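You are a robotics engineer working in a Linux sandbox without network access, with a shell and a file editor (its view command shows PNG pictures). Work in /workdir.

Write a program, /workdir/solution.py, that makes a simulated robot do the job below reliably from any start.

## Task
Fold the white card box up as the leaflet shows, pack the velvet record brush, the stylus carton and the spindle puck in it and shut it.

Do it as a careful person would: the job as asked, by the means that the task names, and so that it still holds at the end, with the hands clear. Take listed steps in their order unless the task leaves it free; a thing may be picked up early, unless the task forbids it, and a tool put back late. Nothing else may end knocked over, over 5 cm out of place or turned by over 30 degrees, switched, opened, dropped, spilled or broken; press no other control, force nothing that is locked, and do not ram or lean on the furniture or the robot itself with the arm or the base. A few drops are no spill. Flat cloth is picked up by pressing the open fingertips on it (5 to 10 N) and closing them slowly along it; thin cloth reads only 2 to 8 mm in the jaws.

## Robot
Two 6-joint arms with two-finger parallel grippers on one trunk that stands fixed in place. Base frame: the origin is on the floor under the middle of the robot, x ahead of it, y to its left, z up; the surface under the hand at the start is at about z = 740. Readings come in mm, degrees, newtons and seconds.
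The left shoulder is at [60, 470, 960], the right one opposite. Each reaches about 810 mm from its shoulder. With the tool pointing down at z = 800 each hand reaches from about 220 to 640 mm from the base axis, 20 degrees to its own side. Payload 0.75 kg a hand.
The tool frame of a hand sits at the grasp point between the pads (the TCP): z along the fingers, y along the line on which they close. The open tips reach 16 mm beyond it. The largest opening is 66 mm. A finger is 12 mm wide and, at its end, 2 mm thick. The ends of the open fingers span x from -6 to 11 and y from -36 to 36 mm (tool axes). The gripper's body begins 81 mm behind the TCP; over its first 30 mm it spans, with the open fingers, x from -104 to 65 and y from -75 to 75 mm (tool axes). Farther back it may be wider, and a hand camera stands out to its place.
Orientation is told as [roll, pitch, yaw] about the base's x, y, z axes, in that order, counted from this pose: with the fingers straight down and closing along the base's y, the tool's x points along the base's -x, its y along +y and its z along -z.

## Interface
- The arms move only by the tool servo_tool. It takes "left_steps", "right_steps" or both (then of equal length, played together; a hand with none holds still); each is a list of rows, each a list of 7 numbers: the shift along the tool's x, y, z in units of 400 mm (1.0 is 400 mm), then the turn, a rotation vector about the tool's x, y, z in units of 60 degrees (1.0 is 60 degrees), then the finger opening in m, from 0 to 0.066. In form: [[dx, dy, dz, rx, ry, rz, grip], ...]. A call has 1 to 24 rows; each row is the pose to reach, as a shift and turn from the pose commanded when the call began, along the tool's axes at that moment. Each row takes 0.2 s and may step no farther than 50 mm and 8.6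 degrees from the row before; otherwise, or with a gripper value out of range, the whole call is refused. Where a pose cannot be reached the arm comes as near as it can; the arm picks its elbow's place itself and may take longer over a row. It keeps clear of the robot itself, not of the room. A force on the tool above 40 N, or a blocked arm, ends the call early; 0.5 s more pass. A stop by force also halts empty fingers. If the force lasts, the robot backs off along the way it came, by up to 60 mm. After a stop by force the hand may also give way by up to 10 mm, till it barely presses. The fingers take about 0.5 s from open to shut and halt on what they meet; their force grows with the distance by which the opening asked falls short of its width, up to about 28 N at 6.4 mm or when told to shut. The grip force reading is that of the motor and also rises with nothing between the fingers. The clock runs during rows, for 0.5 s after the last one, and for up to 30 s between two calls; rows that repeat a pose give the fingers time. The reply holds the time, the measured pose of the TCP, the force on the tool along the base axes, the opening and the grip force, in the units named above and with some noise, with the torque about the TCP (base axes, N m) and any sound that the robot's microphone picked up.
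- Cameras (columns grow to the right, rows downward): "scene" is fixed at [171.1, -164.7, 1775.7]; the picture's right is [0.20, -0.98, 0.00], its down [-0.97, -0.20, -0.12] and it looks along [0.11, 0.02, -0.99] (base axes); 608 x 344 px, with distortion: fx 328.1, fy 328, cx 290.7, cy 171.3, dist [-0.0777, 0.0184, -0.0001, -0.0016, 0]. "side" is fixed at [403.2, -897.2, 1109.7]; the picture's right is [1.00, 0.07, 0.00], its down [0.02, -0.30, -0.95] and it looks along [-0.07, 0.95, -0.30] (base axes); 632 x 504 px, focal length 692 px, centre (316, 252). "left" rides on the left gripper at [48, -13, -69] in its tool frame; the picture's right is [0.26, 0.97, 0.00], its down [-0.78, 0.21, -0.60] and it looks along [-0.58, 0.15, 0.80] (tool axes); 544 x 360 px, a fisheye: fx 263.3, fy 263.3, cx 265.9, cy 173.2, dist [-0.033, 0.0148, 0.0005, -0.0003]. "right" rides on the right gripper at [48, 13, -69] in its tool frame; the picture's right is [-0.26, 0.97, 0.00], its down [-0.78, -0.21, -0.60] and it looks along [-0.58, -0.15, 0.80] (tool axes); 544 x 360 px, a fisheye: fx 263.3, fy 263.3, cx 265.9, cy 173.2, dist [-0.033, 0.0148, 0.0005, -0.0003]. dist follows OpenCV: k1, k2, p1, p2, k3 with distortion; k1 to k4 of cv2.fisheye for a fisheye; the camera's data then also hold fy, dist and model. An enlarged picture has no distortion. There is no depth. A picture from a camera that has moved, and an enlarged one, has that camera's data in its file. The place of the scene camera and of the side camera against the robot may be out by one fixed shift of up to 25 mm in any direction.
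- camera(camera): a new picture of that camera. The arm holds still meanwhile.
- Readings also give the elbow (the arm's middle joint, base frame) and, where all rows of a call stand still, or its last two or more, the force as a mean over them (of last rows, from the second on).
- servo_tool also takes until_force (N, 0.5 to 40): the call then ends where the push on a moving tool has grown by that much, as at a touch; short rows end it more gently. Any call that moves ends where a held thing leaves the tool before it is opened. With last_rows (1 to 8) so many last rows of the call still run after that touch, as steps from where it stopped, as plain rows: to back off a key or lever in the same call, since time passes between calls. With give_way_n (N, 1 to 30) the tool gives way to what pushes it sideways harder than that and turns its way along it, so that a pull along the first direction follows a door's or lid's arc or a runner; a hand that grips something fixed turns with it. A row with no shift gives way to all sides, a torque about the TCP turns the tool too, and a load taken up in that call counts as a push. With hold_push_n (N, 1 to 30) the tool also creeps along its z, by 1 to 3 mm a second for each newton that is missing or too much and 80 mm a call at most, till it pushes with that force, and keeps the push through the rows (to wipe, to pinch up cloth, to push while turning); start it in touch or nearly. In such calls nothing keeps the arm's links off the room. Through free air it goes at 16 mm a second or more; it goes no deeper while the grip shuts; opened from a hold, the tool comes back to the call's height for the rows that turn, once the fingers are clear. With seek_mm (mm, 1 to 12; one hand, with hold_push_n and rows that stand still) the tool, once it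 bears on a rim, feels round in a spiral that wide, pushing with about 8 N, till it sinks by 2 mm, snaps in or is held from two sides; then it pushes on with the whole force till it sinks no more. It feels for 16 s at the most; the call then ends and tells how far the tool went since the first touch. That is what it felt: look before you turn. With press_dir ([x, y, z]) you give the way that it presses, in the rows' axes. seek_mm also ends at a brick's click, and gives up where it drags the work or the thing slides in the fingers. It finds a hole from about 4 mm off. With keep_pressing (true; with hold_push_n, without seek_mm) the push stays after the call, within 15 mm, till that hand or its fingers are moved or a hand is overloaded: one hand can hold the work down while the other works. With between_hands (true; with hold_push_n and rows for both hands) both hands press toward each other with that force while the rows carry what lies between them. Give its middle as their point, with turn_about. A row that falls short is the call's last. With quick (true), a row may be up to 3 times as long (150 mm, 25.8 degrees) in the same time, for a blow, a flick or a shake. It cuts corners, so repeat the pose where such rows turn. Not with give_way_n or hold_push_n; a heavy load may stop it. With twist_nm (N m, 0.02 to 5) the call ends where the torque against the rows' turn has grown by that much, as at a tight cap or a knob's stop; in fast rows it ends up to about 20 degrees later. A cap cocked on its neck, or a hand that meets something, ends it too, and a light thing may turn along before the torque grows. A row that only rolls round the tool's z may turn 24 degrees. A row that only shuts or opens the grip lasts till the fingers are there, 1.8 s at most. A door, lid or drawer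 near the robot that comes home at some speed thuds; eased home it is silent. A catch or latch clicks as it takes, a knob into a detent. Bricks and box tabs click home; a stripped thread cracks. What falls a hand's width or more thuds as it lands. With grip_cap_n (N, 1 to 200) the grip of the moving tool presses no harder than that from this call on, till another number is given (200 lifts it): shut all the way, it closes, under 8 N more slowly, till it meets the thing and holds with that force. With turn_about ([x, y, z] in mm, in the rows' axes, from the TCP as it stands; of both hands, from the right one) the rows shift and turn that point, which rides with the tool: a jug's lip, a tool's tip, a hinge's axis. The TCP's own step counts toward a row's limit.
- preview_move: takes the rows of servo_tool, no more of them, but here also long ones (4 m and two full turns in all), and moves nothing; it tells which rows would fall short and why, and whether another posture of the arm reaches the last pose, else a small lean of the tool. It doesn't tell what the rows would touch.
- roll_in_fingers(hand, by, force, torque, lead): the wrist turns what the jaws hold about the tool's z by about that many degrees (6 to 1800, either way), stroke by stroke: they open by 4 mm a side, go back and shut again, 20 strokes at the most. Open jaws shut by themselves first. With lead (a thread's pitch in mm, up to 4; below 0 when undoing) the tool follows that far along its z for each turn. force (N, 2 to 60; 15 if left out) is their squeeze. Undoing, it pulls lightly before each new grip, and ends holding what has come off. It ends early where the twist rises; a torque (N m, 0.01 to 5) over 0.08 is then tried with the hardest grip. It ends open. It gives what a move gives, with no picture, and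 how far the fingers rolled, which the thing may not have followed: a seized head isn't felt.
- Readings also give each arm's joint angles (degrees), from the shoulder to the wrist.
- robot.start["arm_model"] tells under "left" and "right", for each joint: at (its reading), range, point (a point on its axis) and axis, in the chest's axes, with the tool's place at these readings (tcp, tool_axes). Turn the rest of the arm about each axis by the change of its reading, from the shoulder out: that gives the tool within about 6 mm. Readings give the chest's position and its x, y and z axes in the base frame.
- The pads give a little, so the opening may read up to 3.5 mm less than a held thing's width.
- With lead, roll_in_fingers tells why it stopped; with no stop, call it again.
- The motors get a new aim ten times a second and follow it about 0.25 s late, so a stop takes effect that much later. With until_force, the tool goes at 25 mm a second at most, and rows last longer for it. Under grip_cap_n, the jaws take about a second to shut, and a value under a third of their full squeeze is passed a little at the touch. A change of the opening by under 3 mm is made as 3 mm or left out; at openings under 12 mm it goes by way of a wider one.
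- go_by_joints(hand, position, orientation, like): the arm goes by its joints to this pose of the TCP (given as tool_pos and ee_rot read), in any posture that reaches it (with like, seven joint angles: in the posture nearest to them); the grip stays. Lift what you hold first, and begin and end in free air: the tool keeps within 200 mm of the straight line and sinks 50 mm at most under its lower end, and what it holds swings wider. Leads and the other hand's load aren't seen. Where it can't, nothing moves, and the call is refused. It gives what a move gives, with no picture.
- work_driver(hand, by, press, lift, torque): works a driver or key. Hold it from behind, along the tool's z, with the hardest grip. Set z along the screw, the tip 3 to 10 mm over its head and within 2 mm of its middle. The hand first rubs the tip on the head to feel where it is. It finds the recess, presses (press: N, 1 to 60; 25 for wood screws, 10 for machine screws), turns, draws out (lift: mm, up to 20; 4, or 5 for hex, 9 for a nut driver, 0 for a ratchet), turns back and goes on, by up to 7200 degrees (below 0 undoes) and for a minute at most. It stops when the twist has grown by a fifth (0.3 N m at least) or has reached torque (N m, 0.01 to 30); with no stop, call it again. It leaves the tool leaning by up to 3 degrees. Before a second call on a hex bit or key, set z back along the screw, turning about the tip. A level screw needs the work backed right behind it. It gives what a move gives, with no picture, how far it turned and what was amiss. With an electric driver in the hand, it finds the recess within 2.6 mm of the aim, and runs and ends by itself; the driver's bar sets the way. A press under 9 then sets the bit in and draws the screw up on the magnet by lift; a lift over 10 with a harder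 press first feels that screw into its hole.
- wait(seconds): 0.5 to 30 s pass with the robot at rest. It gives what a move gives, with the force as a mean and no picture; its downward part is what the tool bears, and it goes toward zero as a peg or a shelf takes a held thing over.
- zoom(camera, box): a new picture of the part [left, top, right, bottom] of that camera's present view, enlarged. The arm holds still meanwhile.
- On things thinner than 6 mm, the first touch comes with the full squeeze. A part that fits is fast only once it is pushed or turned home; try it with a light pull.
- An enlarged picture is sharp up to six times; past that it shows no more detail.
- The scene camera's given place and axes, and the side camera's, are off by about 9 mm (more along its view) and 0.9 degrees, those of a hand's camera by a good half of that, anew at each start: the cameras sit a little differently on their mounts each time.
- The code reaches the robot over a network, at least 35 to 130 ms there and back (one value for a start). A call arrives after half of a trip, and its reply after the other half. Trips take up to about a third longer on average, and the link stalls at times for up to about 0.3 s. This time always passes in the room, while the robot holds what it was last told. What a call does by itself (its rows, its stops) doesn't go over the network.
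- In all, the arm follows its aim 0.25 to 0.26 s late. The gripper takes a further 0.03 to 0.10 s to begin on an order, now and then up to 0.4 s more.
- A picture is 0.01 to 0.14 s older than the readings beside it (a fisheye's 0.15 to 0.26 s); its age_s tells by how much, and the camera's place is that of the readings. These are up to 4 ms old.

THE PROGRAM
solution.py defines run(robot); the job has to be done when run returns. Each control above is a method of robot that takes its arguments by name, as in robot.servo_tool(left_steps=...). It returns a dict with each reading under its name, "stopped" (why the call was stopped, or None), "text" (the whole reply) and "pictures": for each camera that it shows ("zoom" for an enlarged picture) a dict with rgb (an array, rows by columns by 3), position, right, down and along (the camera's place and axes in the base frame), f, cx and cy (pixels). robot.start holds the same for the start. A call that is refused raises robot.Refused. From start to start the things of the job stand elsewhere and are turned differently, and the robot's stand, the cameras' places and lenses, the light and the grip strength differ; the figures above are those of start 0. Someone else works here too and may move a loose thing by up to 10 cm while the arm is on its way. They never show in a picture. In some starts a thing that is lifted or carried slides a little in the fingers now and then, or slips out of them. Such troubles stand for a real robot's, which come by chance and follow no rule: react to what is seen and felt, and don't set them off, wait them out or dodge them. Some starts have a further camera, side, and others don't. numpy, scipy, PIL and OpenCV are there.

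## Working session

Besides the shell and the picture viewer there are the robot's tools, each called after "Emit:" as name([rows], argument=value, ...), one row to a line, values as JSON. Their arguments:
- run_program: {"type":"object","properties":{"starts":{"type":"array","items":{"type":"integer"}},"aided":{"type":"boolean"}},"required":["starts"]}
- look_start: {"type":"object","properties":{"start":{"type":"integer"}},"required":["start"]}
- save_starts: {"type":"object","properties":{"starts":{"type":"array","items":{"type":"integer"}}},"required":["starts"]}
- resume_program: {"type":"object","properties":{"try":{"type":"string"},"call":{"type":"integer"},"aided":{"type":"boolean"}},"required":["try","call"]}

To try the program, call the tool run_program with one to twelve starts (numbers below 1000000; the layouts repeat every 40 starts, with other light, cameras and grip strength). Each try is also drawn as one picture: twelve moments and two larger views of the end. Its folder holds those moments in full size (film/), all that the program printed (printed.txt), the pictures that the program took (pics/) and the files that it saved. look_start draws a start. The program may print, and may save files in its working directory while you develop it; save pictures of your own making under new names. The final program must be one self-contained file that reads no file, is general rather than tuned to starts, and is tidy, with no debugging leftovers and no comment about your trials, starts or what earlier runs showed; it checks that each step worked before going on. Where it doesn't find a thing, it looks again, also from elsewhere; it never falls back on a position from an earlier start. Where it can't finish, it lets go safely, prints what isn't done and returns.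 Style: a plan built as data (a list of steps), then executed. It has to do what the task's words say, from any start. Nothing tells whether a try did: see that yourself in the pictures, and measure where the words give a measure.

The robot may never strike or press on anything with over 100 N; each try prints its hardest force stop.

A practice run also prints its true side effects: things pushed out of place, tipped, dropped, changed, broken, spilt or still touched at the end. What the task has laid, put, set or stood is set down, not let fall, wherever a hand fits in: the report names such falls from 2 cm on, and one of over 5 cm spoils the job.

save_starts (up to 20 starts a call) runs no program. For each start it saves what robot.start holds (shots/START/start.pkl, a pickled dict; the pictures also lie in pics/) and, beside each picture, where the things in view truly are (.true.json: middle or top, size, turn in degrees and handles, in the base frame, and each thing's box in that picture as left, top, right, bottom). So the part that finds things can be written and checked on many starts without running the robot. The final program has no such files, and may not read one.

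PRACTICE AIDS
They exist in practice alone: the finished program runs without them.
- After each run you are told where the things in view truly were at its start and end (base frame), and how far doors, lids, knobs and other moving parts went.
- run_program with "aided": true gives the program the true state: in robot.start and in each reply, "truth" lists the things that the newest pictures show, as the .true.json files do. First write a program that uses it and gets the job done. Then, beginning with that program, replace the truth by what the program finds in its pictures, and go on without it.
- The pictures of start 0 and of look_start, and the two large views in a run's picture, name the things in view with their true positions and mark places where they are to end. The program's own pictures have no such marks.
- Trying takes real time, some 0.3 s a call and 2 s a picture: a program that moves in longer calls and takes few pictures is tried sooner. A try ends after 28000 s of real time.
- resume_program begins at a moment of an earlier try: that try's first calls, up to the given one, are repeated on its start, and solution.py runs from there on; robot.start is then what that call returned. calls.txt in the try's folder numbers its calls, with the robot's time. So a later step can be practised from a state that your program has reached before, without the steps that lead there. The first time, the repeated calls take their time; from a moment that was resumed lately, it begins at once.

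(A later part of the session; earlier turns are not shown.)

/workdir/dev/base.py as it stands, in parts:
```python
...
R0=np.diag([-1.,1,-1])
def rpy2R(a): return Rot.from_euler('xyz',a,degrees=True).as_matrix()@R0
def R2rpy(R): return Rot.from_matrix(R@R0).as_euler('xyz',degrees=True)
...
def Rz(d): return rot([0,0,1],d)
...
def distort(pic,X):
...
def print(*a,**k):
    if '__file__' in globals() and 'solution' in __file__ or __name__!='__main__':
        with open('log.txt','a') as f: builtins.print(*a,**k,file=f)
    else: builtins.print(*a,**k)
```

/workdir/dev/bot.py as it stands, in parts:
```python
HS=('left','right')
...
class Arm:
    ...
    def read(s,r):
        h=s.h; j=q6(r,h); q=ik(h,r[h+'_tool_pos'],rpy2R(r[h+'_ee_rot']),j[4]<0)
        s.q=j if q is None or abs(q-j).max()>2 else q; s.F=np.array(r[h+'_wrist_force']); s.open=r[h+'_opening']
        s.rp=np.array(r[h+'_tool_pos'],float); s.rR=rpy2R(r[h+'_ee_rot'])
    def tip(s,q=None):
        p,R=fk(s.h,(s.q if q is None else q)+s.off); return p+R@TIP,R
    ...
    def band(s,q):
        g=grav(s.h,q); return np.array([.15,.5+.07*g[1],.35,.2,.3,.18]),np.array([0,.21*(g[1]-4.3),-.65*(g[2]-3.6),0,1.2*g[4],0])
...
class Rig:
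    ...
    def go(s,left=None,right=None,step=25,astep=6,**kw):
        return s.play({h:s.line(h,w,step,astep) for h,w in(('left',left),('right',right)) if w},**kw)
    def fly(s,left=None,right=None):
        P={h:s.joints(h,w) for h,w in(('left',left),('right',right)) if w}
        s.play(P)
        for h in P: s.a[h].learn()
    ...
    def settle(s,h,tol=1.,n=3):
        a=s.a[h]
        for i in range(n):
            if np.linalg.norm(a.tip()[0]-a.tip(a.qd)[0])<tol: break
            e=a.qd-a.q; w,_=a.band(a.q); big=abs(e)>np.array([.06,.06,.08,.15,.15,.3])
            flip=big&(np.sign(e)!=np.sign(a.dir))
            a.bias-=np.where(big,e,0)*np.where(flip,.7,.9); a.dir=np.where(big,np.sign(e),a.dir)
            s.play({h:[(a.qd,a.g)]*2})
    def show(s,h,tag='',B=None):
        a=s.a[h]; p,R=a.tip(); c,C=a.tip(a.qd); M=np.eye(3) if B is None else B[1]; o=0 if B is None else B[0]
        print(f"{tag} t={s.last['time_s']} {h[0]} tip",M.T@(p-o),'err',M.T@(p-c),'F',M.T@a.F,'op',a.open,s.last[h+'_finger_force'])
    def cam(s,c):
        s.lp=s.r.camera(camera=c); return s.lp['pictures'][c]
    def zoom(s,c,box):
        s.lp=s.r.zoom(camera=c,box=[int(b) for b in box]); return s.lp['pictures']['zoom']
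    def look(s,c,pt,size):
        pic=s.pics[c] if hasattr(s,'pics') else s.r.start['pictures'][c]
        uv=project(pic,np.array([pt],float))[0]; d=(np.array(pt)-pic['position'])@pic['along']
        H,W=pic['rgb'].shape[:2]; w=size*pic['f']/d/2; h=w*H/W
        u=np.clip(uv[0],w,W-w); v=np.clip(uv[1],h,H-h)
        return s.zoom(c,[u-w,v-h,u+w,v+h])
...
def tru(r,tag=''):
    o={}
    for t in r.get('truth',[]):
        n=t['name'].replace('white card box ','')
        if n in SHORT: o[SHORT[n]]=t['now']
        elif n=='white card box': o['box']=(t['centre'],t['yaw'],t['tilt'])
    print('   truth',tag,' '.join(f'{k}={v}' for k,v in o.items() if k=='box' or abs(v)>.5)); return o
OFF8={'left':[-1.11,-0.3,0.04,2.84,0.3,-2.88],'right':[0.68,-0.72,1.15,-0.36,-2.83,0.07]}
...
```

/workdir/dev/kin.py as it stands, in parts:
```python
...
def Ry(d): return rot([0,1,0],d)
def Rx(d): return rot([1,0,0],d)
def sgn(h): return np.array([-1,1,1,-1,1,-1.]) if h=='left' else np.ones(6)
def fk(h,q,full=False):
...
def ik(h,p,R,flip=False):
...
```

View /workdir/pics/leaf.png

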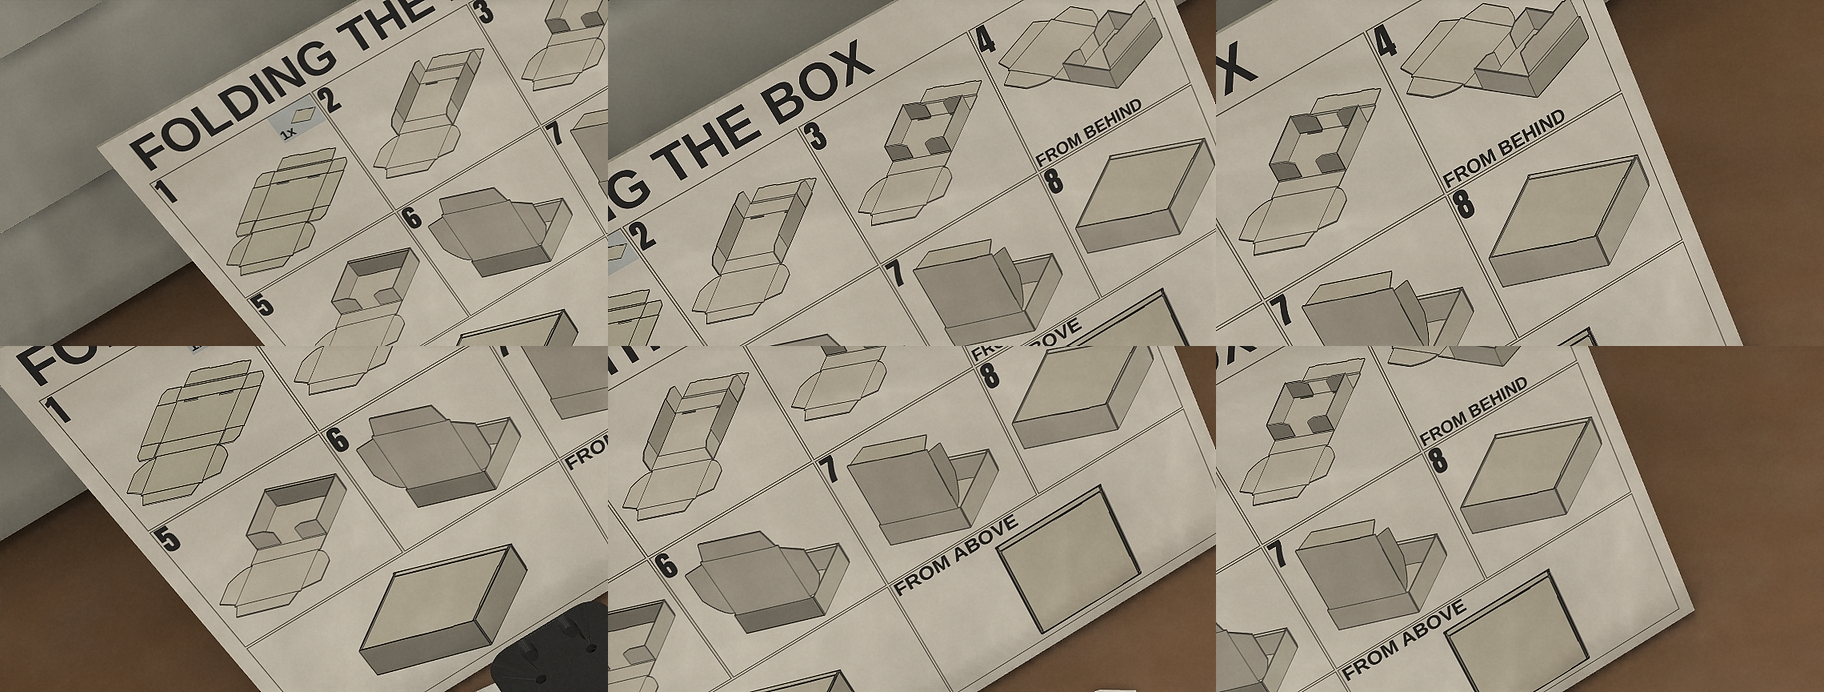

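View /workdir/pics/grip.png

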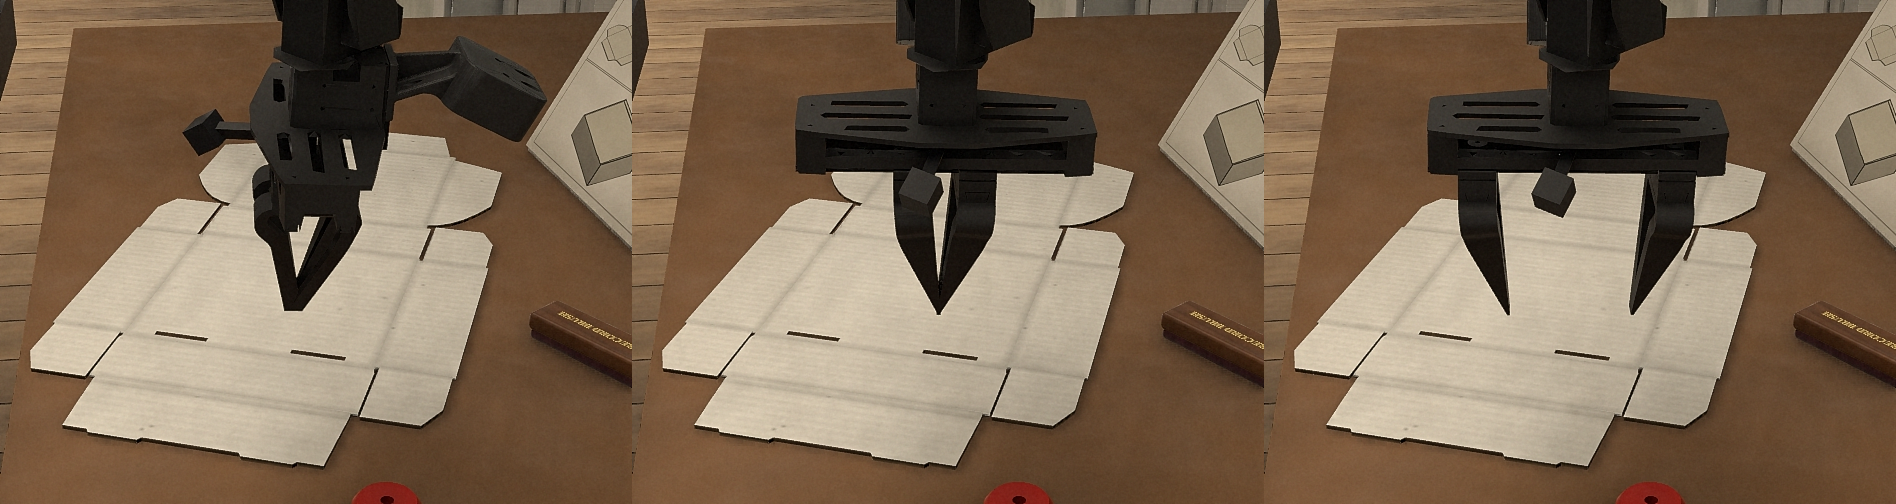

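```bash
cd /workdir && for k in $(seq 0 19); do python3 - <<EOF
import json,glob
T={}
for f in glob.glob('shots/$k/pics/*.true.json'):
    for t in json.load(open(f))['things']: T[t['name']]=t
b=T['white card box']
print($k,b['centre'][:2],b['yaw'],[ (T[n]['centre'][:2],T[n]['yaw']) for n in ('velvet record brush','stylus carton','spindle puck') if n in T],'side' if glob.glob('shots/$k/pics/*side.png') else '')
EOF
done; cat runs/012_start8/log.txt | head -40
```

```text
0 [299.0, -28.0] 4.0 [([555.0, -328.0], -96.0), ([414.0, -326.0], -95.0), ([236.0, -306.0], -141.0)] side
1 [450.0, 249.0] 34.0 [([427.0, -64.0], -132.0), ([568.0, -51.0], -41.0), ([405.0, -223.0], -91.0)] side
2 [474.0, 157.0] -9.0 [([285.0, -23.0], -102.0), ([426.0, -140.0], 38.0), ([349.0, -321.0], -148.0)] side
3 [373.0, 128.0] -5.0 [([611.0, -111.0], 70.0), ([514.0, -223.0], 130.0), ([343.0, -191.0], -122.0)] side
4 [373.0, 34.0] -31.0 [([300.0, -325.0], -33.0), ([567.0, -198.0], -81.0), ([348.0, -243.0], -25.0)] side
5 [405.0, 69.0] -21.0 [([603.0, -36.0], 124.0), ([493.0, -256.0], -10.0), ([437.0, -193.0], -76.0)] side
6 [373.0, 138.0] 21.0 [([451.0, -194.0], 78.0), ([275.0, -112.0], 50.0), ([217.0, 30.0], 154.0)] side
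7 [316.0, 110.0] 12.0 [([561.0, -133.0], -33.0), ([337.0, -185.0], -73.0), ([408.0, -345.0], -13.0)] side
8 [343.0, 69.0] 3.0 [([423.0, -366.0], -64.0), ([437.0, -241.0], 93.0), ([465.0, -150.0], 19.0)] side
9 [270.0, 11.0] -1.0 [([241.0, -269.0], 113.0), ([418.0, -183.0], -77.0), ([356.0, -360.0], -156.0)] side
10 [359.0, -11.0] 42.0 [([295.0, -237.0], 29.0), ([544.0, -277.0], 14.0), ([389.0, -318.0], -33.0)] side
11 [419.0, 193.0] 18.0 [([451.0, -108.0], -24.0), ([443.0, -251.0], -100.0), ([327.0, -74.0], -29.0)] side
12 [309.0, 153.0] -18.0 [([485.0, 9.0], 16.0), ([310.0, -146.0], -72.0), ([459.0, -60.0], 5.0)] side
13 [264.0, 130.0] -29.0 [([351.0, -274.0], 14.0), ([291.0, -150.0], 78.0), ([468.0, -55.0], -162.0)] side
14 [478.0, 121.0] -16.0 [([591.0, -186.0], -13.0), ([346.0, -117.0], 26.0), ([391.0, -295.0], -156.0)] side
15 [410.0, 167.0] -19.0 [([597.0, -169.0], 117.0), ([402.0, -95.0], -61.0), ([516.0, -56.0], 7.0)] side
16 [343.0, 198.0] 35.0 [([474.0, -53.0], -70.0), ([531.0, -200.0], 46.0), ([236.0, -46.0], 121.0)] side
17 [339.0, 106.0] -7.0 [([490.0, -305.0], 158.0), ([272.0, -148.0], -107.0), ([228.0, -286.0], 19.0)] side
18 [325.0, 135.0] 30.0 [([458.0, -178.0], -114.0), ([475.0, -79.0], -38.0), ([260.0, -153.0], -174.0)] side
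19 [303.0, 38.0] -5.0 [([336.0, -278.0], 55.0), ([619.0, -214.0], -76.0), ([436.0, -215.0], -76.0)] side
8 dq [-0.1, -0.14, 0.04, 0.02, -0.68, -0.1] dp [2.5 1.4 0.8] z 748.8 F [0.6 1.1 4.4] [-0.18, 0.15, 0.01]
4 dq [-0.1, -0.21, 0.16, 0.03, -0.74, -0.01] dp [2.1 1.2 0.8] z 744.8 F [2.  1.1 3.9] [-0.18, 0.09, 0.05]
0 dq [-0.19, -0.39, 0.17, 0.02, -0.57, -0.2] dp [2.5 0.7 2. ] z 742.0 F [1.4 1.  4.2] [-0.14, 0.13, 0.01]
-4 dq [-0.19, -0.85, 0.17, 0.02, -0.01, -0.2] dp [2.3 0.4 5. ] z 741.0 F [-3.2 -2.4 15.5] [-0.31, 0.26, 0.01]
-8 dq [-0.2, -1.47, 0.18, 0.02, 0.61, -0.21] dp [2.4 0.4 9. ] z 741.0 F [-8.2 -7.2 25.4] [-0.33, 0.35, 0.0]
stopped stopped in row 2 (right hand): the force on the tool passed its limit at 40 N (the readings are from after the stop); the commanded pose is now the measured one
[ 5.9  5.4 -0. ] dq [0.0, 0.0, 0.0, 0.0, 0.0, 0.0] dp [0. 0. 0.] z 740.9 F [1.1 1.7 1.1] [-0.06, 0.12, -0.02]
[-5.9 -5.4  0. ] dq [-0.38, -1.15, -0.58, 0.47, -0.36, -0.67] dp [8.7 6.1 9. ] z 741.0 F [ 9.2  3.4 14.3] [-0.3, 0.12, 0.14]
[-5.4  5.9  0. ] dq [-1.42, -1.47, 0.19, -0.09, 0.48, -0.66] dp [ 8.2 -5.2  8.9] z 740.9 F [ -2.4 -15.9  20.1] [-0.19, 0.14, -0.02]
[ 5.4 -5.9 -0. ] dq [0.76, -1.48, 0.21, 0.86, 0.4, 0.29] dp [-2.6  6.9  8.9] z 740.9 F [-13.1  -4.9  19.8] [-0.12, 0.06, -0.06]
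!! right hand out of reach, approached as far as the arm can row 2 (row 2: the arm can't take that pose from this posture; short by 14.0 mm and 3.0 degrees)
```

```bash
cd /workdir && cat > dev/bot2.py <<'EOF'
KJ=np.array([2.6,4,6,2.7,2.4,2.])
def jac(h,q,pt):
    p,R,pts,ax=fk(h,q,True); s=sgn(h)
    return np.array([np.r_[np.cross(ax[j],pt-pts[j])/1000,ax[j]]*s[j] for j in range(6)]).T
DATA=[]
_cmd=Arm.command
def command(s,q):
    f=getattr(s,'push',None)
    if f is None: return _cmd(s,q)
    J=jac(s.h,q+s.off,s.tip(q)[0]); d=J[:3].T@f/KJ
    w,sag=s.band(q); s.qd=q; s.dir=np.clip(d/.3,-1,1)
    return q-sag-s.bias+d+w*s.dir*.5
Arm.command=command
_play=Rig.play
def play(s,P,**kw):
    r=_play(s,P,**kw)
    for h in P:
        a=s.a[h]; DATA.append((h,a.q.copy(),a.qc.copy(),a.qd.copy(),a.dir.copy(),a.F,np.array(s.last[h+'_torque']),r))
    return r
Rig.play=play
def sync(g):
    for h in HS:
        a=g.a[h]; p=np.round(a.rp+[0,0,5]); e=np.round(R2rpy(a.rR))
        g.last=g.r.go_by_joints(hand=h,position=p.tolist(),orientation=e.tolist())
        a.read(g.last); a.qc=ik(h,p,rpy2R(e)); a.qd=a.qc.copy(); print('sync',h,np.round(a.q-a.qc,2).tolist(),g.last['text'][:0])
def hold(g,h,f):
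    a=g.a[h]; a.qd=a.q.copy()
    for k in (.3,.65,1):
        a.push=np.array(f,float)*k; g.play({h:[(a.qd,a.g)]*2})
EOF
cat > dev/e8.py <<'EOF'
def run(robot):
    g=Rig(robot,OFF8); sync(g); c=np.array([343,69,740.]); M=Rz(3.3); B=(c,M)
    W=lambda x,y,z: c+M@[x,y,z]
    Rh=Rz(70)@Ry(-30)@R0
    Rl=M@Ry(20)@Rz(-90)@Ry(-15)@R0
    g.fly(left=[(W(115,60,150),Rl,66)],right=[(W(-30,-120,150),Rh,0)])
    g.go(right=[(W(-10,-25,15),None)]); g.settle('right'); g.go(right=[(W(-10,-25,4),None)],step=4); g.show('right','touch',B)
    hold(g,'right',M@[3,0,-24]); g.show('right','hold',B); g.cam('scene'); T=tru(g.lp)['box']; c=np.array([*T[0][:2],740.])
    def F(u,z,R=Rl):
        s=np.sign(R[:,1]@M[:,0]); return (W(86.6+u,15,1.5+z)-R[:,1]*s*33,R)
    def shw(tag):
        p,R=g.a['left'].tip(); s=np.sign(R[:,1]@M[:,0]); f=M.T@(p+R[:,1]*s*33-c)-[86.6,0,1.5]; print(tag,'finger',f,'F',M.T@g.a['left'].F,end=''); tru(g.last)
    g.go(left=[F(61,12)]); g.settle('left'); shw('above')
    g.go(left=[F(61,-2)],step=5); shw('down')
    g.go(left=[F(42,-2)],step=3); shw('in')
    g.look('side',W(80,30,30),300)
    arc=lambda r,a: F(r*np.cos(np.radians(a)),r*np.sin(np.radians(a)))
    g.go(left=[arc(42,a) for a in (2,5,8)]); shw('8')
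    g.go(left=[arc(42,a) for a in (11,14,17,20)]); shw('20')
    g.go(left=[arc(42,25),arc(42,30),arc(42,40),arc(42,50)]); shw('50')
    g.look('side',W(80,30,30),300)
    a0=50
    for a in (60,90,110,125,140):
        g.go(left=[arc(42,x) for x in np.arange(a0,a+1,5)]); shw(a); 
        a0=max(10,a-65); g.go(left=[arc(42,x) for x in np.arange(a,a0-1,-10)]); shw('back'); 
        g.last=robot.wait(seconds=3); tru(g.last)
    g.look('side',W(80,30,30),300)
    pickle.dump(DATA,open('data.pkl','wb'))
EOF
cat dev/base.py dev/kin.py dev/bot.py dev/bot2.py dev/e8.py > solution.py
```

```text
(no output)
```

Emit:
run_program(starts=[8], aided=true)

```text
start 8: the program ran to its end; ended at 68 s after 36 calls; force stops 0; side effects: care box is still touched; picture: runs/014_start8/film.png
truly, at the start (base frame, mm): white card box middle [343.0, 69.0, 741.0], turned 3.0 degrees; velvet record brush middle [423.0, -366.0, 750.0], turned -64.0 degrees; white card box inside top [342.0, 71.0, 743.0], turned 3.0 degrees; stylus carton middle [437.0, -241.0, 749.0], turned 93.0 degrees; spindle puck middle [465.0, -150.0, 748.0], turned 19.0 degrees; white card box back wall middle [336.0, 177.0, 741.0], turned to -0.0 degrees (shut 90.0, open 0.0); white card box left side middle [230.0, 62.0, 741.0], turned to -0.0 degrees (shut 90.0, open 0.0); white card box right side middle [456.0, 76.0, 741.0], turned to -0.0 degrees (shut 90.0, open 0.0); white card box front wall middle [349.0, -39.0, 741.0], turned to -0.0 degrees (shut 90.0, open 0.0); white card box left back ear middle [223.0, 170.0, 741.0], turned to 0.0 degrees (shut 90.0, open 0.0); white card box right back ear middle [449.0, 183.0, 741.0], turned to 0.0 degrees (shut 90.0, open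 0.0); white card box wall top middle [351.0, -69.0, 741.0], turned to -0.0 degrees (shut 90.0, open 0.0); white card box left front ear middle [236.0, -45.0, 741.0], turned to -0.0 degrees (shut 90.0, open 0.0); white card box right front ear middle [462.0, -32.0, 741.0], turned to -0.0 degrees (shut 90.0, open 0.0); white card box inner wall middle [352.0, -98.0, 741.0], turned to -0.0 degrees (shut 90.0, open 0.0); white card box lid middle [330.0, 280.0, 741.0], turned to 0.0 degrees (shut 90.0, open 0.0)
truly, at the end (base frame, mm): white card box middle [340.0, 69.0, 741.0], turned 5.0 degrees; velvet record brush middle [423.0, -366.0, 750.0], turned -64.0 degrees; white card box inside top [340.0, 71.0, 743.0], turned 5.0 degrees; stylus carton middle [437.0, -241.0, 749.0], turned 93.0 degrees; spindle puck middle [465.0, -150.0, 748.0], turned 19.0 degrees; white card box right side middle [453.0, 79.0, 743.0], turned to 3.5 degrees (shut 90.0, open 0.0); white card box front wall middle [350.0, -39.0, 742.0], turned to 0.0 degrees (shut 90.0, open 0.0); white card box left side middle [227.0, 59.0, 742.0], turned to 0.0 degrees (shut 90.0, open 0.0); white card box wall top middle [352.0, -68.0, 742.0], turned to -0.0 degrees (shut 90.0, open 0.0); white card box right back ear middle [443.0, 186.0, 743.0], turned to 0.0 degrees (shut 90.0, open 0.0); white card box left front ear middle [237.0, -48.0, 742.0], turned to 0.0 degrees (shut 90.0, open 0.0); white card box back wall middle [330.0, 177.0, 741.0], turned to 0.0 degrees (shut 90.0, open 0.0); white card box inner wall middle [355.0, -98.0, 742.0], turned to -0.0 degrees (shut 90.0, open 0.0); white card box right front ear middle [462.0, -28.0, 743.0], turned to 0.0 degrees (shut 90.0, open 0.0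); white card box left back ear middle [218.0, 166.0, 742.0], turned to 0.0 degrees (shut 90.0, open 0.0); white card box right lid wing middle [423.0, 292.0, 742.0], turned to 0.0 degrees (shut 90.0, open 0.0)
truly, parts that move: white card box back wall turns from 90 (shut) to 0 (open) degrees: -0 at the start, -0 to -0 on the way, 0 at the end; white card box left side turns from 90 (shut) to 0 (open) degrees: -0 at the start, -0 to -0 on the way, 0 at the end; white card box right side turns from 90 (shut) to 0 (open) degrees: -0 at the start, -0 to 12.3 on the way, 3.5 at the end; white card box front wall turns from 90 (shut) to 0 (open) degrees: -0 at the start, -0 to -0 on the way, 0 at the end; white card box left back ear turns from 90 (shut) to 0 (open) degrees: 0 at the start, 0 to 0 on the way, 0 at the end; white card box right back ear turns from 90 (shut) to 0 (open) degrees: 0 at the start, 0 to 0 on the way, 0 at the end; white card box wall top turns from 90 (shut) to 0 (open) degrees: -0 at the start, -0 to -0 on the way, -0 at the end; white card box left front ear turns from 90 (shut) to 0 (open) degrees: -0 at the start, -0 to -0 on the way, 0 at the end
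```

```bash
cd /workdir && cat $(ls -d runs/* | tail -1)/log.txt
```

```text
sync left [-0.18, 0.13, 0.89, 0.02, -0.38, -0.28] 
sync right [0.11, 0.22, 0.68, -0.19, -0.11, 0.11] 
touch t=10.3 r tip [ -8.7 -22.8   6.8] err [1.3 2.2 2.8] F [-6.1 -7.5  4.3] op 0.0 18.3
hold t=13.2 r tip [ -8.2 -23.2   6.4] err [ 0.5 -0.4 -0.3] F [ 1.6  7.7 19.8] op 0.0 18.4
   truth  box=([343.0, 69.0, 741.0], 3.0, 0)
above finger [60.7 14.7 11.5] F [-13.2  11.    3. ]   truth  box=([343.0, 69.0, 741.0], 3.0, 0)
down finger [63.8 13.3  2.3] F [-7.7  7.2  5.9]   truth  box=([343.0, 69.0, 741.0], 3.0, 0)
in finger [53.7 15.8  2.4] F [ 22.  -12.9  -4. ]   truth  box=([342.0, 69.0, 741.0], 4.0, 0)
8 finger [52.7 17.2  8.1] F [ 20.  -12.   -7.1]   truth  box=([342.0, 69.0, 741.0], 4.0, 0) RS=6.1
20 finger [50.3 19.3 13.6] F [ 19.9 -11.7  -7.4]   truth  box=([340.0, 69.0, 741.0], 5.0, 0) RS=12.3
50 finger [28.1 14.6 28.1] F [ 13.1 -10.2  -5.7]   truth  box=([340.0, 70.0, 741.0], 5.0, 0) RS=3.6
60 finger [22.1 15.  33.1] F [ 13.6 -10.9  -4.3]   truth  box=([340.0, 70.0, 741.0], 5.0, 0) RS=3.6
back finger [43.5 13.5  8.7] F [-5.6  4.6  3.5]   truth  box=([340.0, 70.0, 741.0], 5.0, 0) RS=3.6
   truth  box=([340.0, 70.0, 741.0], 5.0, 0) RS=3.6
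90 finger [ 1.2 15.  38.8] F [11.6 -9.5 -4.7]   truth  box=([340.0, 70.0, 741.0], 5.0, 0) RS=3.5
back finger [36.1 15.1 20.5] F [-12.6   9.2   2.6]   truth  box=([340.0, 70.0, 741.0], 5.0, 0) RS=3.5
   truth  box=([340.0, 69.0, 741.0], 5.0, 0) RS=3.5
110 finger [-12.9  14.1  37.2] F [10.5 -8.6 -5.2]   truth  box=([340.0, 69.0, 741.0], 5.0, 0) RS=3.5
back finger [27.  15.1 32.5] F [-11.9   8.6   2.7]   truth  box=([340.0, 69.0, 741.0], 5.0, 0) RS=3.5
   truth  box=([340.0, 69.0, 741.0], 5.0, 0) RS=3.5
125 finger [-22.6  13.9  32.1] F [10.7 -9.7 -5.2]   truth  box=([340.0, 69.0, 741.0], 5.0, 0) RS=3.5
back finger [17.7 15.6 37.9] F [-11.3   9.6   0.6]   truth  box=([340.0, 69.0, 741.0], 5.0, 0) RS=3.5
   truth  box=([340.0, 69.0, 741.0], 5.0, 0) RS=3.5
140 finger [-30.2  13.5  25.3] F [10.  -9.4 -4.3]   truth  box=([340.0, 69.0, 741.0], 5.0, 0) RS=3.5
back finger [ 7.5 14.6 41.1] F [-10.1   8.5   2.2]   truth  box=([340.0, 69.0, 741.0], 5.0, 0) RS=3.5
   truth  box=([340.0, 69.0, 741.0], 5.0, 0) RS=3.5
```

```bash
cd /workdir && sed -i 's/M@\[3,0,-24\]/M@[8,0,-36]/; s/g.go(left=\[F(42,-2)\],step=3)/g.go(left=[F(36,-3)],step=3)/; s/g.go(left=\[arc(42,a) for a in (2,5,8)\])/g.go(left=[F(36,z) for z in (0,3,6)])/; s/g.go(left=\[arc(42,a) for a in (11,14,17,20)\])/g.go(left=[arc(36,a) for a in (13,17,21,25)])/; s/arc(42,25),arc(42,30),arc(42,40)/arc(36,30),arc(36,35),arc(38,42)/; s/F(61,-2)/F(59,-4)/' dev/e8.py && cat dev/base.py dev/kin.py dev/bot.py dev/bot2.py dev/e8.py > solution.py
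```

```text
(no output)
```

Emit:
run_program(starts=[8], aided=true)

```text
start 8: the program ran to its end; ended at 71 s after 39 calls; force stops 0; side effects: care box is still touched; picture: runs/015_start8/film.png
truly, at the start (base frame, mm): white card box middle [343.0, 69.0, 741.0], turned 3.0 degrees; velvet record brush middle [423.0, -366.0, 750.0], turned -64.0 degrees; white card box inside top [342.0, 71.0, 743.0], turned 3.0 degrees; stylus carton middle [437.0, -241.0, 749.0], turned 93.0 degrees; spindle puck middle [465.0, -150.0, 748.0], turned 19.0 degrees; white card box back wall middle [336.0, 177.0, 741.0], turned to -0.0 degrees (shut 90.0, open 0.0); white card box left side middle [230.0, 62.0, 741.0], turned to -0.0 degrees (shut 90.0, open 0.0); white card box right side middle [456.0, 76.0, 741.0], turned to -0.0 degrees (shut 90.0, open 0.0); white card box front wall middle [349.0, -39.0, 741.0], turned to -0.0 degrees (shut 90.0, open 0.0); white card box left back ear middle [223.0, 170.0, 741.0], turned to 0.0 degrees (shut 90.0, open 0.0); white card box right back ear middle [449.0, 183.0, 741.0], turned to 0.0 degrees (shut 90.0, open 0.0); white card box wall top middle [351.0, -69.0, 741.0], turned to -0.0 degrees (shut 90.0, open 0.0); white card box left front ear middle [236.0, -45.0, 741.0], turned to -0.0 degrees (shut 90.0, open 0.0); white card box right front ear middle [462.0, -32.0, 741.0], turned to -0.0 degrees (shut 90.0, open 0.0); white card box inner wall middle [352.0, -98.0, 741.0], turned to -0.0 degrees (shut 90.0, open 0.0); white card box lid middle [330.0, 280.0, 741.0], turned to 0.0 degrees (shut 90.0, open 0.0)
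truly, at the end (base frame, mm): white card box middle [342.0, 68.0, 741.0], turned 4.0 degrees; velvet record brush middle [423.0, -366.0, 750.0], turned -64.0 degrees; white card box inside top [342.0, 70.0, 743.0], turned 4.0 degrees; stylus carton middle [437.0, -241.0, 749.0], turned 93.0 degrees; spindle puck middle [465.0, -150.0, 748.0], turned 19.0 degrees; white card box right side middle [455.0, 77.0, 744.0], turned to 4.8 degrees (shut 90.0, open 0.0); white card box front wall middle [351.0, -40.0, 742.0], turned to 0.0 degrees (shut 90.0, open 0.0); white card box left side middle [229.0, 59.0, 742.0], turned to 0.0 degrees (shut 90.0, open 0.0); white card box wall top middle [353.0, -70.0, 742.0], turned to -0.0 degrees (shut 90.0, open 0.0); white card box right back ear middle [446.0, 184.0, 744.0], turned to 0.0 degrees (shut 90.0, open 0.0); white card box left front ear middle [238.0, -48.0, 742.0], turned to 0.0 degrees (shut 90.0, open 0.0); white card box back wall middle [334.0, 176.0, 741.0], turned to 0.0 degrees (shut 90.0, open 0.0); white card box inner wall middle [355.0, -99.0, 742.0], turned to -0.0 degrees (shut 90.0, open 0.0); white card box right front ear middle [463.0, -30.0, 744.0], turned to -0.0 degrees (shut 90.0, open 0.0); white card box left back ear middle [221.0, 166.0, 742.0], turned to 0.0 degrees (shut 90.0, open 0.0); white card box right lid wing middle [427.0, 290.0, 742.0], turned to 0.0 degrees (shut 90.0, open 0.0)
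truly, parts that move: white card box back wall turns from 90 (shut) to 0 (open) degrees: -0 at the start, -0 to -0 on the way, 0 at the end; white card box left side turns from 90 (shut) to 0 (open) degrees: -0 at the start, -0 to -0 on the way, 0 at the end; white card box right side turns from 90 (shut) to 0 (open) degrees: -0 at the start, -0 to 18.8 on the way, 4.8 at the end; white card box front wall turns from 90 (shut) to 0 (open) degrees: -0 at the start, -0 to -0 on the way, 0 at the end; white card box left back ear turns from 90 (shut) to 0 (open) degrees: 0 at the start, 0 to 0 on the way, 0 at the end; white card box right back ear turns from 90 (shut) to 0 (open) degrees: 0 at the start, 0 to 0 on the way, 0 at the end; white card box wall top turns from 90 (shut) to 0 (open) degrees: -0 at the start, -0 to -0 on the way, -0 at the end; white card box left front ear turns from 90 (shut) to 0 (open) degrees: -0 at the start, -0 to -0 on the way, 0 at the end
```

```bash
cd /workdir && cat $(ls -d runs/* | tail -1)/log.txt
```

```text
sync left [-0.18, 0.13, 0.89, 0.02, -0.38, -0.28] 
sync right [0.11, 0.08, 0.82, -0.19, -0.11, 0.11] 
touch t=11.2 r tip [ -8.9 -25.3   6.9] err [ 1.1 -0.3  2.9] F [-5.8 -6.9  5.5] op 0.0 18.6
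hold t=14.1 r tip [ -8.3 -25.8   6.5] err [ 0.7 -0.5 -0.4] F [-2.1 10.9 28.3] op 0.0 19.1
   truth  box=([343.0, 69.0, 741.0], 3.0, 0)
above finger [61.1 15.  10.2] F [ 9.1 -8.8 -4.7]   truth  box=([343.0, 69.0, 741.0], 3.0, 0)
down finger [63.1 14.8  2. ] F [ 7.9 -3.8 12.8]   truth  box=([343.0, 69.0, 741.0], 3.0, 0)
in finger [54.2 16.7  4.4] F [ 25.  -14.7  -5. ]   truth  box=([343.0, 69.0, 741.0], 4.0, 0) RS=2.2
8 finger [52.2 18.1 11.5] F [ 23.6 -13.   -5.8]   truth  box=([342.0, 69.0, 741.0], 4.0, 0) RS=9.7
20 finger [49.7 18.8 19.3] F [ 22.4 -12.8  -6.4]   truth  box=([341.0, 69.0, 741.0], 4.0, 0) RS=18.8
50 finger [28.1 15.4 27.9] F [ 11.7 -10.4  -5.3]   truth  box=([341.0, 69.0, 741.0], 5.0, 0) RS=5.7
60 finger [22.5 15.2 32.1] F [12.5 -9.9 -4.5]   truth  box=([341.0, 69.0, 741.0], 5.0, 0) RS=5.7
back finger [43.2 14.3  8.6] F [-7.3  6.1  4.7]   truth  box=([341.0, 69.0, 741.0], 5.0, 0) RS=4.1
   truth  box=([342.0, 69.0, 741.0], 5.0, 0) RS=3.9
90 finger [ 1.5 14.9 38.3] F [11.4 -9.1 -4.2]   truth  box=([342.0, 69.0, 741.0], 5.0, 0) RS=4.8
back finger [36.3 15.4 19.6] F [-11.8   9.7   2.1]   truth  box=([342.0, 69.0, 741.0], 5.0, 0) RS=4.8
   truth  box=([342.0, 69.0, 741.0], 5.0, 0) RS=4.8
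110 finger [-13.1  14.5  36.2] F [ 11.  -10.1  -4.2]   truth  box=([342.0, 69.0, 741.0], 5.0, 0) RS=4.8
back finger [27.2 15.2 31. ] F [-11.3   8.3   0.7]   truth  box=([342.0, 69.0, 741.0], 5.0, 0) RS=4.8
   truth  box=([342.0, 68.0, 741.0], 4.0, 0) RS=4.8
125 finger [-22.3  14.3  31.2] F [10.9 -9.6 -4.7]   truth  box=([342.0, 68.0, 741.0], 4.0, 0) RS=4.8
back finger [18.6 15.8 37. ] F [-10.6   9.6   1.8]   truth  box=([342.0, 68.0, 741.0], 4.0, 0) RS=4.8
   truth  box=([342.0, 68.0, 741.0], 4.0, 0) RS=4.8
140 finger [-30.   15.   24.7] F [ 9.9 -8.4 -5.1]   truth  box=([342.0, 68.0, 741.0], 4.0, 0) RS=4.8
back finger [ 7.7 15.1 40.9] F [-10.3   8.9   1.6]   truth  box=([342.0, 68.0, 741.0], 4.0, 0) RS=4.8
   truth  box=([342.0, 68.0, 741.0], 4.0, 0) RS=4.8
```

```bash
cd /workdir && cat > dev/e9.py <<'EOF'
def run(robot):
    g=Rig(robot,OFF8); sync(g); c=np.array([343,69,740.]); M=Rz(3.3); B=(c,M)
    W=lambda x,y,z: c+M@[x,y,z]
    Rh=Rz(-55)@Ry(-25)@R0
    g.fly(left=[(W(20,60,120),Rh,0)],right=[(W(100,-220,120),R0,66)])
    g.go(left=[(W(30,20,15),None)]); g.settle('left'); g.go(left=[(W(30,20,4),None)],step=4); hold(g,'left',[0,0,-34]); g.show('left','hold',B); g.cam('scene'); tru(g.lp)
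    Rl=M@Rx(45)@R0
    def F(u,z,R=Rl): return (W(106,-78.2-u,1.5+z)+R[:,1]*33,R)
    def shw(tag):
        p,R=g.a['right'].tip(); f=M.T@(p-R[:,1]*33-c)+[0,78.2,-1.5]; print(tag,'finger',f,'F',M.T@g.a['right'].F,end=''); tru(g.last)
    arc=lambda r,a: F(r*np.cos(np.radians(a)),r*np.sin(np.radians(a)))
    g.go(right=[F(90,40),F(68,12)]); g.settle('right'); shw('above')
    g.go(right=[F(68,-3)],step=5); shw('down')
    g.go(right=[F(48,-3)],step=3); shw('in')
    for a in (5,10,15,20,25,30): g.go(right=[arc(46,a)],step=3); shw(a)
    g.zoom('right',[100,70,300,230])
    g.go(right=[F(50,4),F(70,4)],step=5); shw('released')
    g.go(right=[F(68,-3),F(45,-1)],step=4); shw('under')
    a0=5
    for a in (30,45,60,75,90,105,120,135,150):
        g.go(right=[arc(42,x) for x in np.arange(a0,a+1,5)]); shw(a); 
        a0=max(5,a-70); g.go(right=[arc(42,x) for x in np.arange(a,a0-1,-10)]); shw('back'); 
    g.last=robot.wait(seconds=20); tru(g.last)
    g.look('side',W(80,-80,30),300)
    pickle.dump(DATA,open('data.pkl','wb'))
EOF
sed -i "s/for k,v in o.items() if k=='box' or abs(v)>.5)/for k,v in o.items() if k=='box' or abs(v)>.3)/; s/o\['box'\]=(t\['centre'\],t\['yaw'\],t\['tilt'\])/o['box']=tuple(int(v) for v in (*t['centre'],t['yaw'],t['tilt']))/" dev/bot.py
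cat dev/base.py dev/kin.py dev/bot.py dev/bot2.py dev/e9.py > solution.py
```

```text
(no output)
```

Emit:
run_program(starts=[8], aided=true)

```text
start 8: the program ran to its end; ended at 101 s after 46 calls; force stops 0; side effects: care box is still touched; picture: runs/016_start8/film.png
truly, at the start (base frame, mm): white card box middle [343.0, 69.0, 741.0], turned 3.0 degrees; velvet record brush middle [423.0, -366.0, 750.0], turned -64.0 degrees; white card box inside top [342.0, 71.0, 743.0], turned 3.0 degrees; stylus carton middle [437.0, -241.0, 749.0], turned 93.0 degrees; spindle puck middle [465.0, -150.0, 748.0], turned 19.0 degrees; white card box back wall middle [336.0, 177.0, 741.0], turned to -0.0 degrees (shut 90.0, open 0.0); white card box left side middle [230.0, 62.0, 741.0], turned to -0.0 degrees (shut 90.0, open 0.0); white card box right side middle [456.0, 76.0, 741.0], turned to -0.0 degrees (shut 90.0, open 0.0); white card box front wall middle [349.0, -39.0, 741.0], turned to -0.0 degrees (shut 90.0, open 0.0); white card box left back ear middle [223.0, 170.0, 741.0], turned to 0.0 degrees (shut 90.0, open 0.0); white card box right back ear middle [449.0, 183.0, 741.0], turned to 0.0 degrees (shut 90.0, open 0.0); white card box wall top middle [351.0, -69.0, 741.0], turned to -0.0 degrees (shut 90.0, open 0.0); white card box left front ear middle [236.0, -45.0, 741.0], turned to -0.0 degrees (shut 90.0, open 0.0); white card box right front ear middle [462.0, -32.0, 741.0], turned to -0.0 degrees (shut 90.0, open 0.0); white card box inner wall middle [352.0, -98.0, 741.0], turned to -0.0 degrees (shut 90.0, open 0.0); white card box lid middle [330.0, 280.0, 741.0], turned to 0.0 degrees (shut 90.0, open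 0.0)
truly, at the end (base frame, mm): white card box middle [342.0, 71.0, 741.0], turned 4.0 degrees; velvet record brush middle [423.0, -366.0, 750.0], turned -64.0 degrees; white card box inside top [342.0, 73.0, 743.0], turned 4.0 degrees; stylus carton middle [437.0, -241.0, 749.0], turned 93.0 degrees; spindle puck middle [465.0, -150.0, 748.0], turned 19.0 degrees; white card box right front ear middle [462.0, -28.0, 742.0], turned to 0.0 degrees (shut 90.0, open 0.0); white card box right side middle [455.0, 79.0, 741.0], turned to 0.0 degrees (shut 90.0, open 0.0); white card box back wall middle [334.0, 179.0, 741.0], turned to 0.0 degrees (shut 90.0, open 0.0); white card box right back ear middle [447.0, 187.0, 742.0], turned to 0.0 degrees (shut 90.0, open 0.0); white card box front wall middle [350.0, -37.0, 742.0], turned to -0.0 degrees (shut 90.0, open 0.0); white card box left side middle [229.0, 63.0, 742.0], turned to 0.0 degrees (shut 90.0, open 0.0); white card box wall top middle [352.0, -67.0, 742.0], turned to -0.0 degrees (shut 90.0, open 0.0); white card box inner wall middle [354.0, -96.0, 742.0], turned to -0.0 degrees (shut 90.0, open 0.0); white card box left back ear middle [221.0, 170.0, 741.0], turned to 0.0 degrees (shut 90.0, open 0.0); white card box lid middle [326.0, 282.0, 742.0], turned to -0.0 degrees (shut 90.0, open 0.0); white card box left front ear middle [237.0, -45.0, 742.0], turned to -0.0 degrees (shut 90.0, open 0.0)
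truly, parts that move: white card box back wall turns from 90 (shut) to 0 (open) degrees: -0 at the start, -0 to -0 on the way, 0 at the end; white card box left side turns from 90 (shut) to 0 (open) degrees: -0 at the start, -0 to -0 on the way, 0 at the end; white card box right side turns from 90 (shut) to 0 (open) degrees: -0 at the start, -0 to -0 on the way, 0 at the end; white card box front wall turns from 90 (shut) to 0 (open) degrees: -0 at the start, -0 to -0 on the way, -0 at the end; white card box left back ear turns from 90 (shut) to 0 (open) degrees: 0 at the start, 0 to 0 on the way, 0 at the end; white card box right back ear turns from 90 (shut) to 0 (open) degrees: 0 at the start, 0 to 0 on the way, 0 at the end; white card box wall top turns from 90 (shut) to 0 (open) degrees: -0 at the start, -0 to -0 on the way, -0 at the end; white card box left front ear turns from 90 (shut) to 0 (open) degrees: -0 at the start, -0 to -0 on the way, -0 at the end
```

```bash
cd /workdir && cat $(ls -d runs/* | tail -1)/log.txt
```

```text
sync left [-0.18, 0.13, 0.89, 0.02, -0.38, -0.28] 
sync right [0.11, 0.08, 0.82, -0.19, -0.11, 0.11] 
hold t=11.9 l tip [30.9 20.6  6.1] err [ 0.1  0.2 -0.4] F [ 6.5 -7.6 27.5] op 0.0 19.0
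   truth  box=(343, 69, 741, 3, 0)
above finger [108.  -68.2  13. ] F [ 4.5  2.7 -6. ]   truth  box=(342, 69, 741, 3, 0)
down finger [107.9 -67.7   0.7] F [-11.7  -6.7   6.9]   truth  box=(342, 69, 741, 3, 0)
in finger [114.1 -57.    0.9] F [-12.2 -15.    9.9]   truth  box=(342, 70, 741, 4, 0)
5 finger [113.4 -56.8   0.8] F [-1.7 -9.9 -4.4]   truth  box=(342, 70, 741, 4, 0) RFE=0.4
10 finger [113.  -56.6   1.9] F [ 0.4 -7.4 -6. ]   truth  box=(342, 70, 741, 4, 0) RFE=1.1
15 finger [113.  -56.3   6. ] F [ 3.  -6.6 -6.1]   truth  box=(342, 70, 741, 4, 0) RFE=5.2
20 finger [113.2 -55.3  10.6] F [ 1.  -7.4 -4.7]   truth  box=(342, 70, 741, 4, 0) RFE=9.7
25 finger [113.  -54.6  14. ] F [-0.7 -9.6 -3.9]   truth  box=(342, 70, 741, 4, 0) RFE=13.2
30 finger [105.4 -40.4  20.8] F [-1.  -0.7 -5. ]   truth  box=(342, 70, 741, 4, 0)
released finger [107.  -69.6   4.2] F [ 9.   6.7 -6.7]   truth  box=(342, 70, 741, 4, 0)
under finger [114.3 -55.8   0.5] F [-11.5 -15.9   8.7]   truth  box=(342, 70, 741, 4, 0)
30 finger [114.7 -53.5  14.1] F [ -3.1 -12.8  -3.3]   truth  box=(342, 71, 741, 4, 0) RFE=13.2
back finger [107.5 -41.2   8.7] F [1.9 1.5 2.5]   truth  box=(342, 71, 741, 4, 0)
45 finger [104.9 -30.9  27.3] F [-2.4 -0.1 -5.7]   truth  box=(342, 71, 741, 4, 0)
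back finger [107.3 -42.2   3.9] F [1.2 1.3 2.7]   truth  box=(342, 71, 741, 4, 0)
60 finger [104.5 -21.5  35. ] F [-5.3 -2.8 -0.8]   truth  box=(342, 71, 741, 4, 0)
back finger [107.  -40.9   7.9] F [2.1 1.9 2.7]   truth  box=(342, 71, 741, 4, 0)
75 finger [104.6 -12.6  39.9] F [-11.2  -6.8   3.3]   truth  box=(342, 71, 741, 4, 0)
back finger [107.5 -41.9   4. ] F [2.1 0.1 2.7]   truth  box=(342, 71, 741, 4, 0)
90 finger [105.3  -0.7  41.4] F [-12.2  -7.5   2.1]   truth  box=(342, 71, 741, 4, 0)
back finger [107.2 -39.1  14.4] F [2.5 2.3 2.2]   truth  box=(342, 71, 741, 4, 0)
105 finger [105.    9.4  39.3] F [-11.2  -8.6   3.7]   truth  box=(342, 71, 741, 4, 0)
back finger [107.8 -34.3  25. ] F [3.4 2.  1.6]   truth  box=(342, 71, 741, 4, 0)
120 finger [104.7  19.4  35.3] F [-11.   -8.2   3. ]   truth  box=(342, 71, 741, 4, 0)
back finger [107.1 -27.1  30.8] F [12.   8.1 -5.8]   truth  box=(342, 71, 741, 4, 0)
135 finger [106.3  27.7  28.8] F [-11.   -9.    3.1]   truth  box=(342, 71, 741, 4, 0)
back finger [106.3 -18.3  36. ] F [11.7  8.3 -4.9]   truth  box=(342, 71, 741, 4, 0)
150 finger [105.4  35.3  19.7] F [-11.1  -9.4   3.6]   truth  box=(342, 71, 741, 4, 0)
back finger [104.8  -7.   38.8] F [12.4  8.9 -6.2]   truth  box=(342, 71, 741, 4, 0)
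   truth  box=(342, 71, 741, 4, 0)
```

```bash
cd /workdir && cat >> dev/bot2.py <<'EOF'
def CAM(h):
    s=1 if h=='left' else -1
    return np.array([47.8,-12.8*s,-69.2]),np.array([[.256*s,-.7756,-.577],[.9667,.2054*s,.153*s],[0,-.5968,.8024]])
def tipzoom(g,h,side,w=45,dz=0):
    p,R=CAM(h); pic=g.r.start['pictures'][h]
    u,v=distort(pic,(np.array([[3.5,side*g.a[h].open/2,16+dz]])-p)@R)[0]
    return g.zoom(h,[u-w,v-w,u+w,v+w])
EOF
cat > dev/e8.py <<'EOF'
def run(robot):
    g=Rig(robot,OFF8); sync(g); c=np.array([343,69,740.]); M=Rz(3.3); B=(c,M)
    W=lambda x,y,z: c+M@[x,y,z]
    Rh=Rz(70)@Ry(-30)@R0
    Rl=M@Ry(20)@Rz(-90)@Ry(-15)@R0
    g.fly(left=[(W(115,60,150),Rl,66)],right=[(W(-30,-120,150),Rh,0)])
    g.go(right=[(W(-10,-25,15),None)]); g.settle('right'); g.go(right=[(W(-10,-25,4),None)],step=4); g.show('right','touch',B)
    hold(g,'right',M@[8,0,-36]); g.show('right','hold',B); g.cam('scene'); T=tru(g.lp)['box']; c=np.array([*T[:2],740.])
    s=np.sign(Rl[:,1]@M[:,0])
    def F(u,z,R=Rl): return (W(86.6+u,15,1.5+z)-R[:,1]*s*33,R)
    def shw(tag,z=False):
        p,R=g.a['left'].tip(); f=M.T@(p+R[:,1]*s*33-c)-[86.6,0,1.5]; print(tag,'finger',f,'F',M.T@g.a['left'].F,end=''); tru(g.last)
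        if z: tipzoom(g,'left',s)
    g.go(left=[F(61,12)]); g.settle('left'); shw('above')
    g.go(left=[F(59,-4)],step=5); shw('down',1)
    g.go(left=[F(40,-3)],step=3); shw('in',1)
    arc=lambda r,a: F(r*np.cos(np.radians(a)),r*np.sin(np.radians(a)))
    for k,a in enumerate(range(4,50,4)):
        g.go(left=[arc(40+a/8,a)],step=3); shw(a,k%2)
    g.go(left=[F(50,40),F(65,20),F(62,-3)],step=5); shw('down2',1)
    g.go(left=[F(42,-2)],step=3); shw('in2',1)
    a0=5
    for a in (30,45,60,75,90,105,120,135,150):
        g.go(left=[arc(42,x) for x in np.arange(a0,a+1,5)]); shw(a); 
        a0=max(5,a-50); g.go(left=[arc(42,x) for x in np.arange(a,a0-1,-10)]); shw('back'); 
    g.last=robot.wait(seconds=20); tru(g.last)
    g.look('side',W(80,30,30),300)
    pickle.dump(DATA,open('data.pkl','wb'))
EOF
cat dev/base.py dev/kin.py dev/bot.py dev/bot2.py dev/e8.py > solution.py
```

```text
(no output)
```

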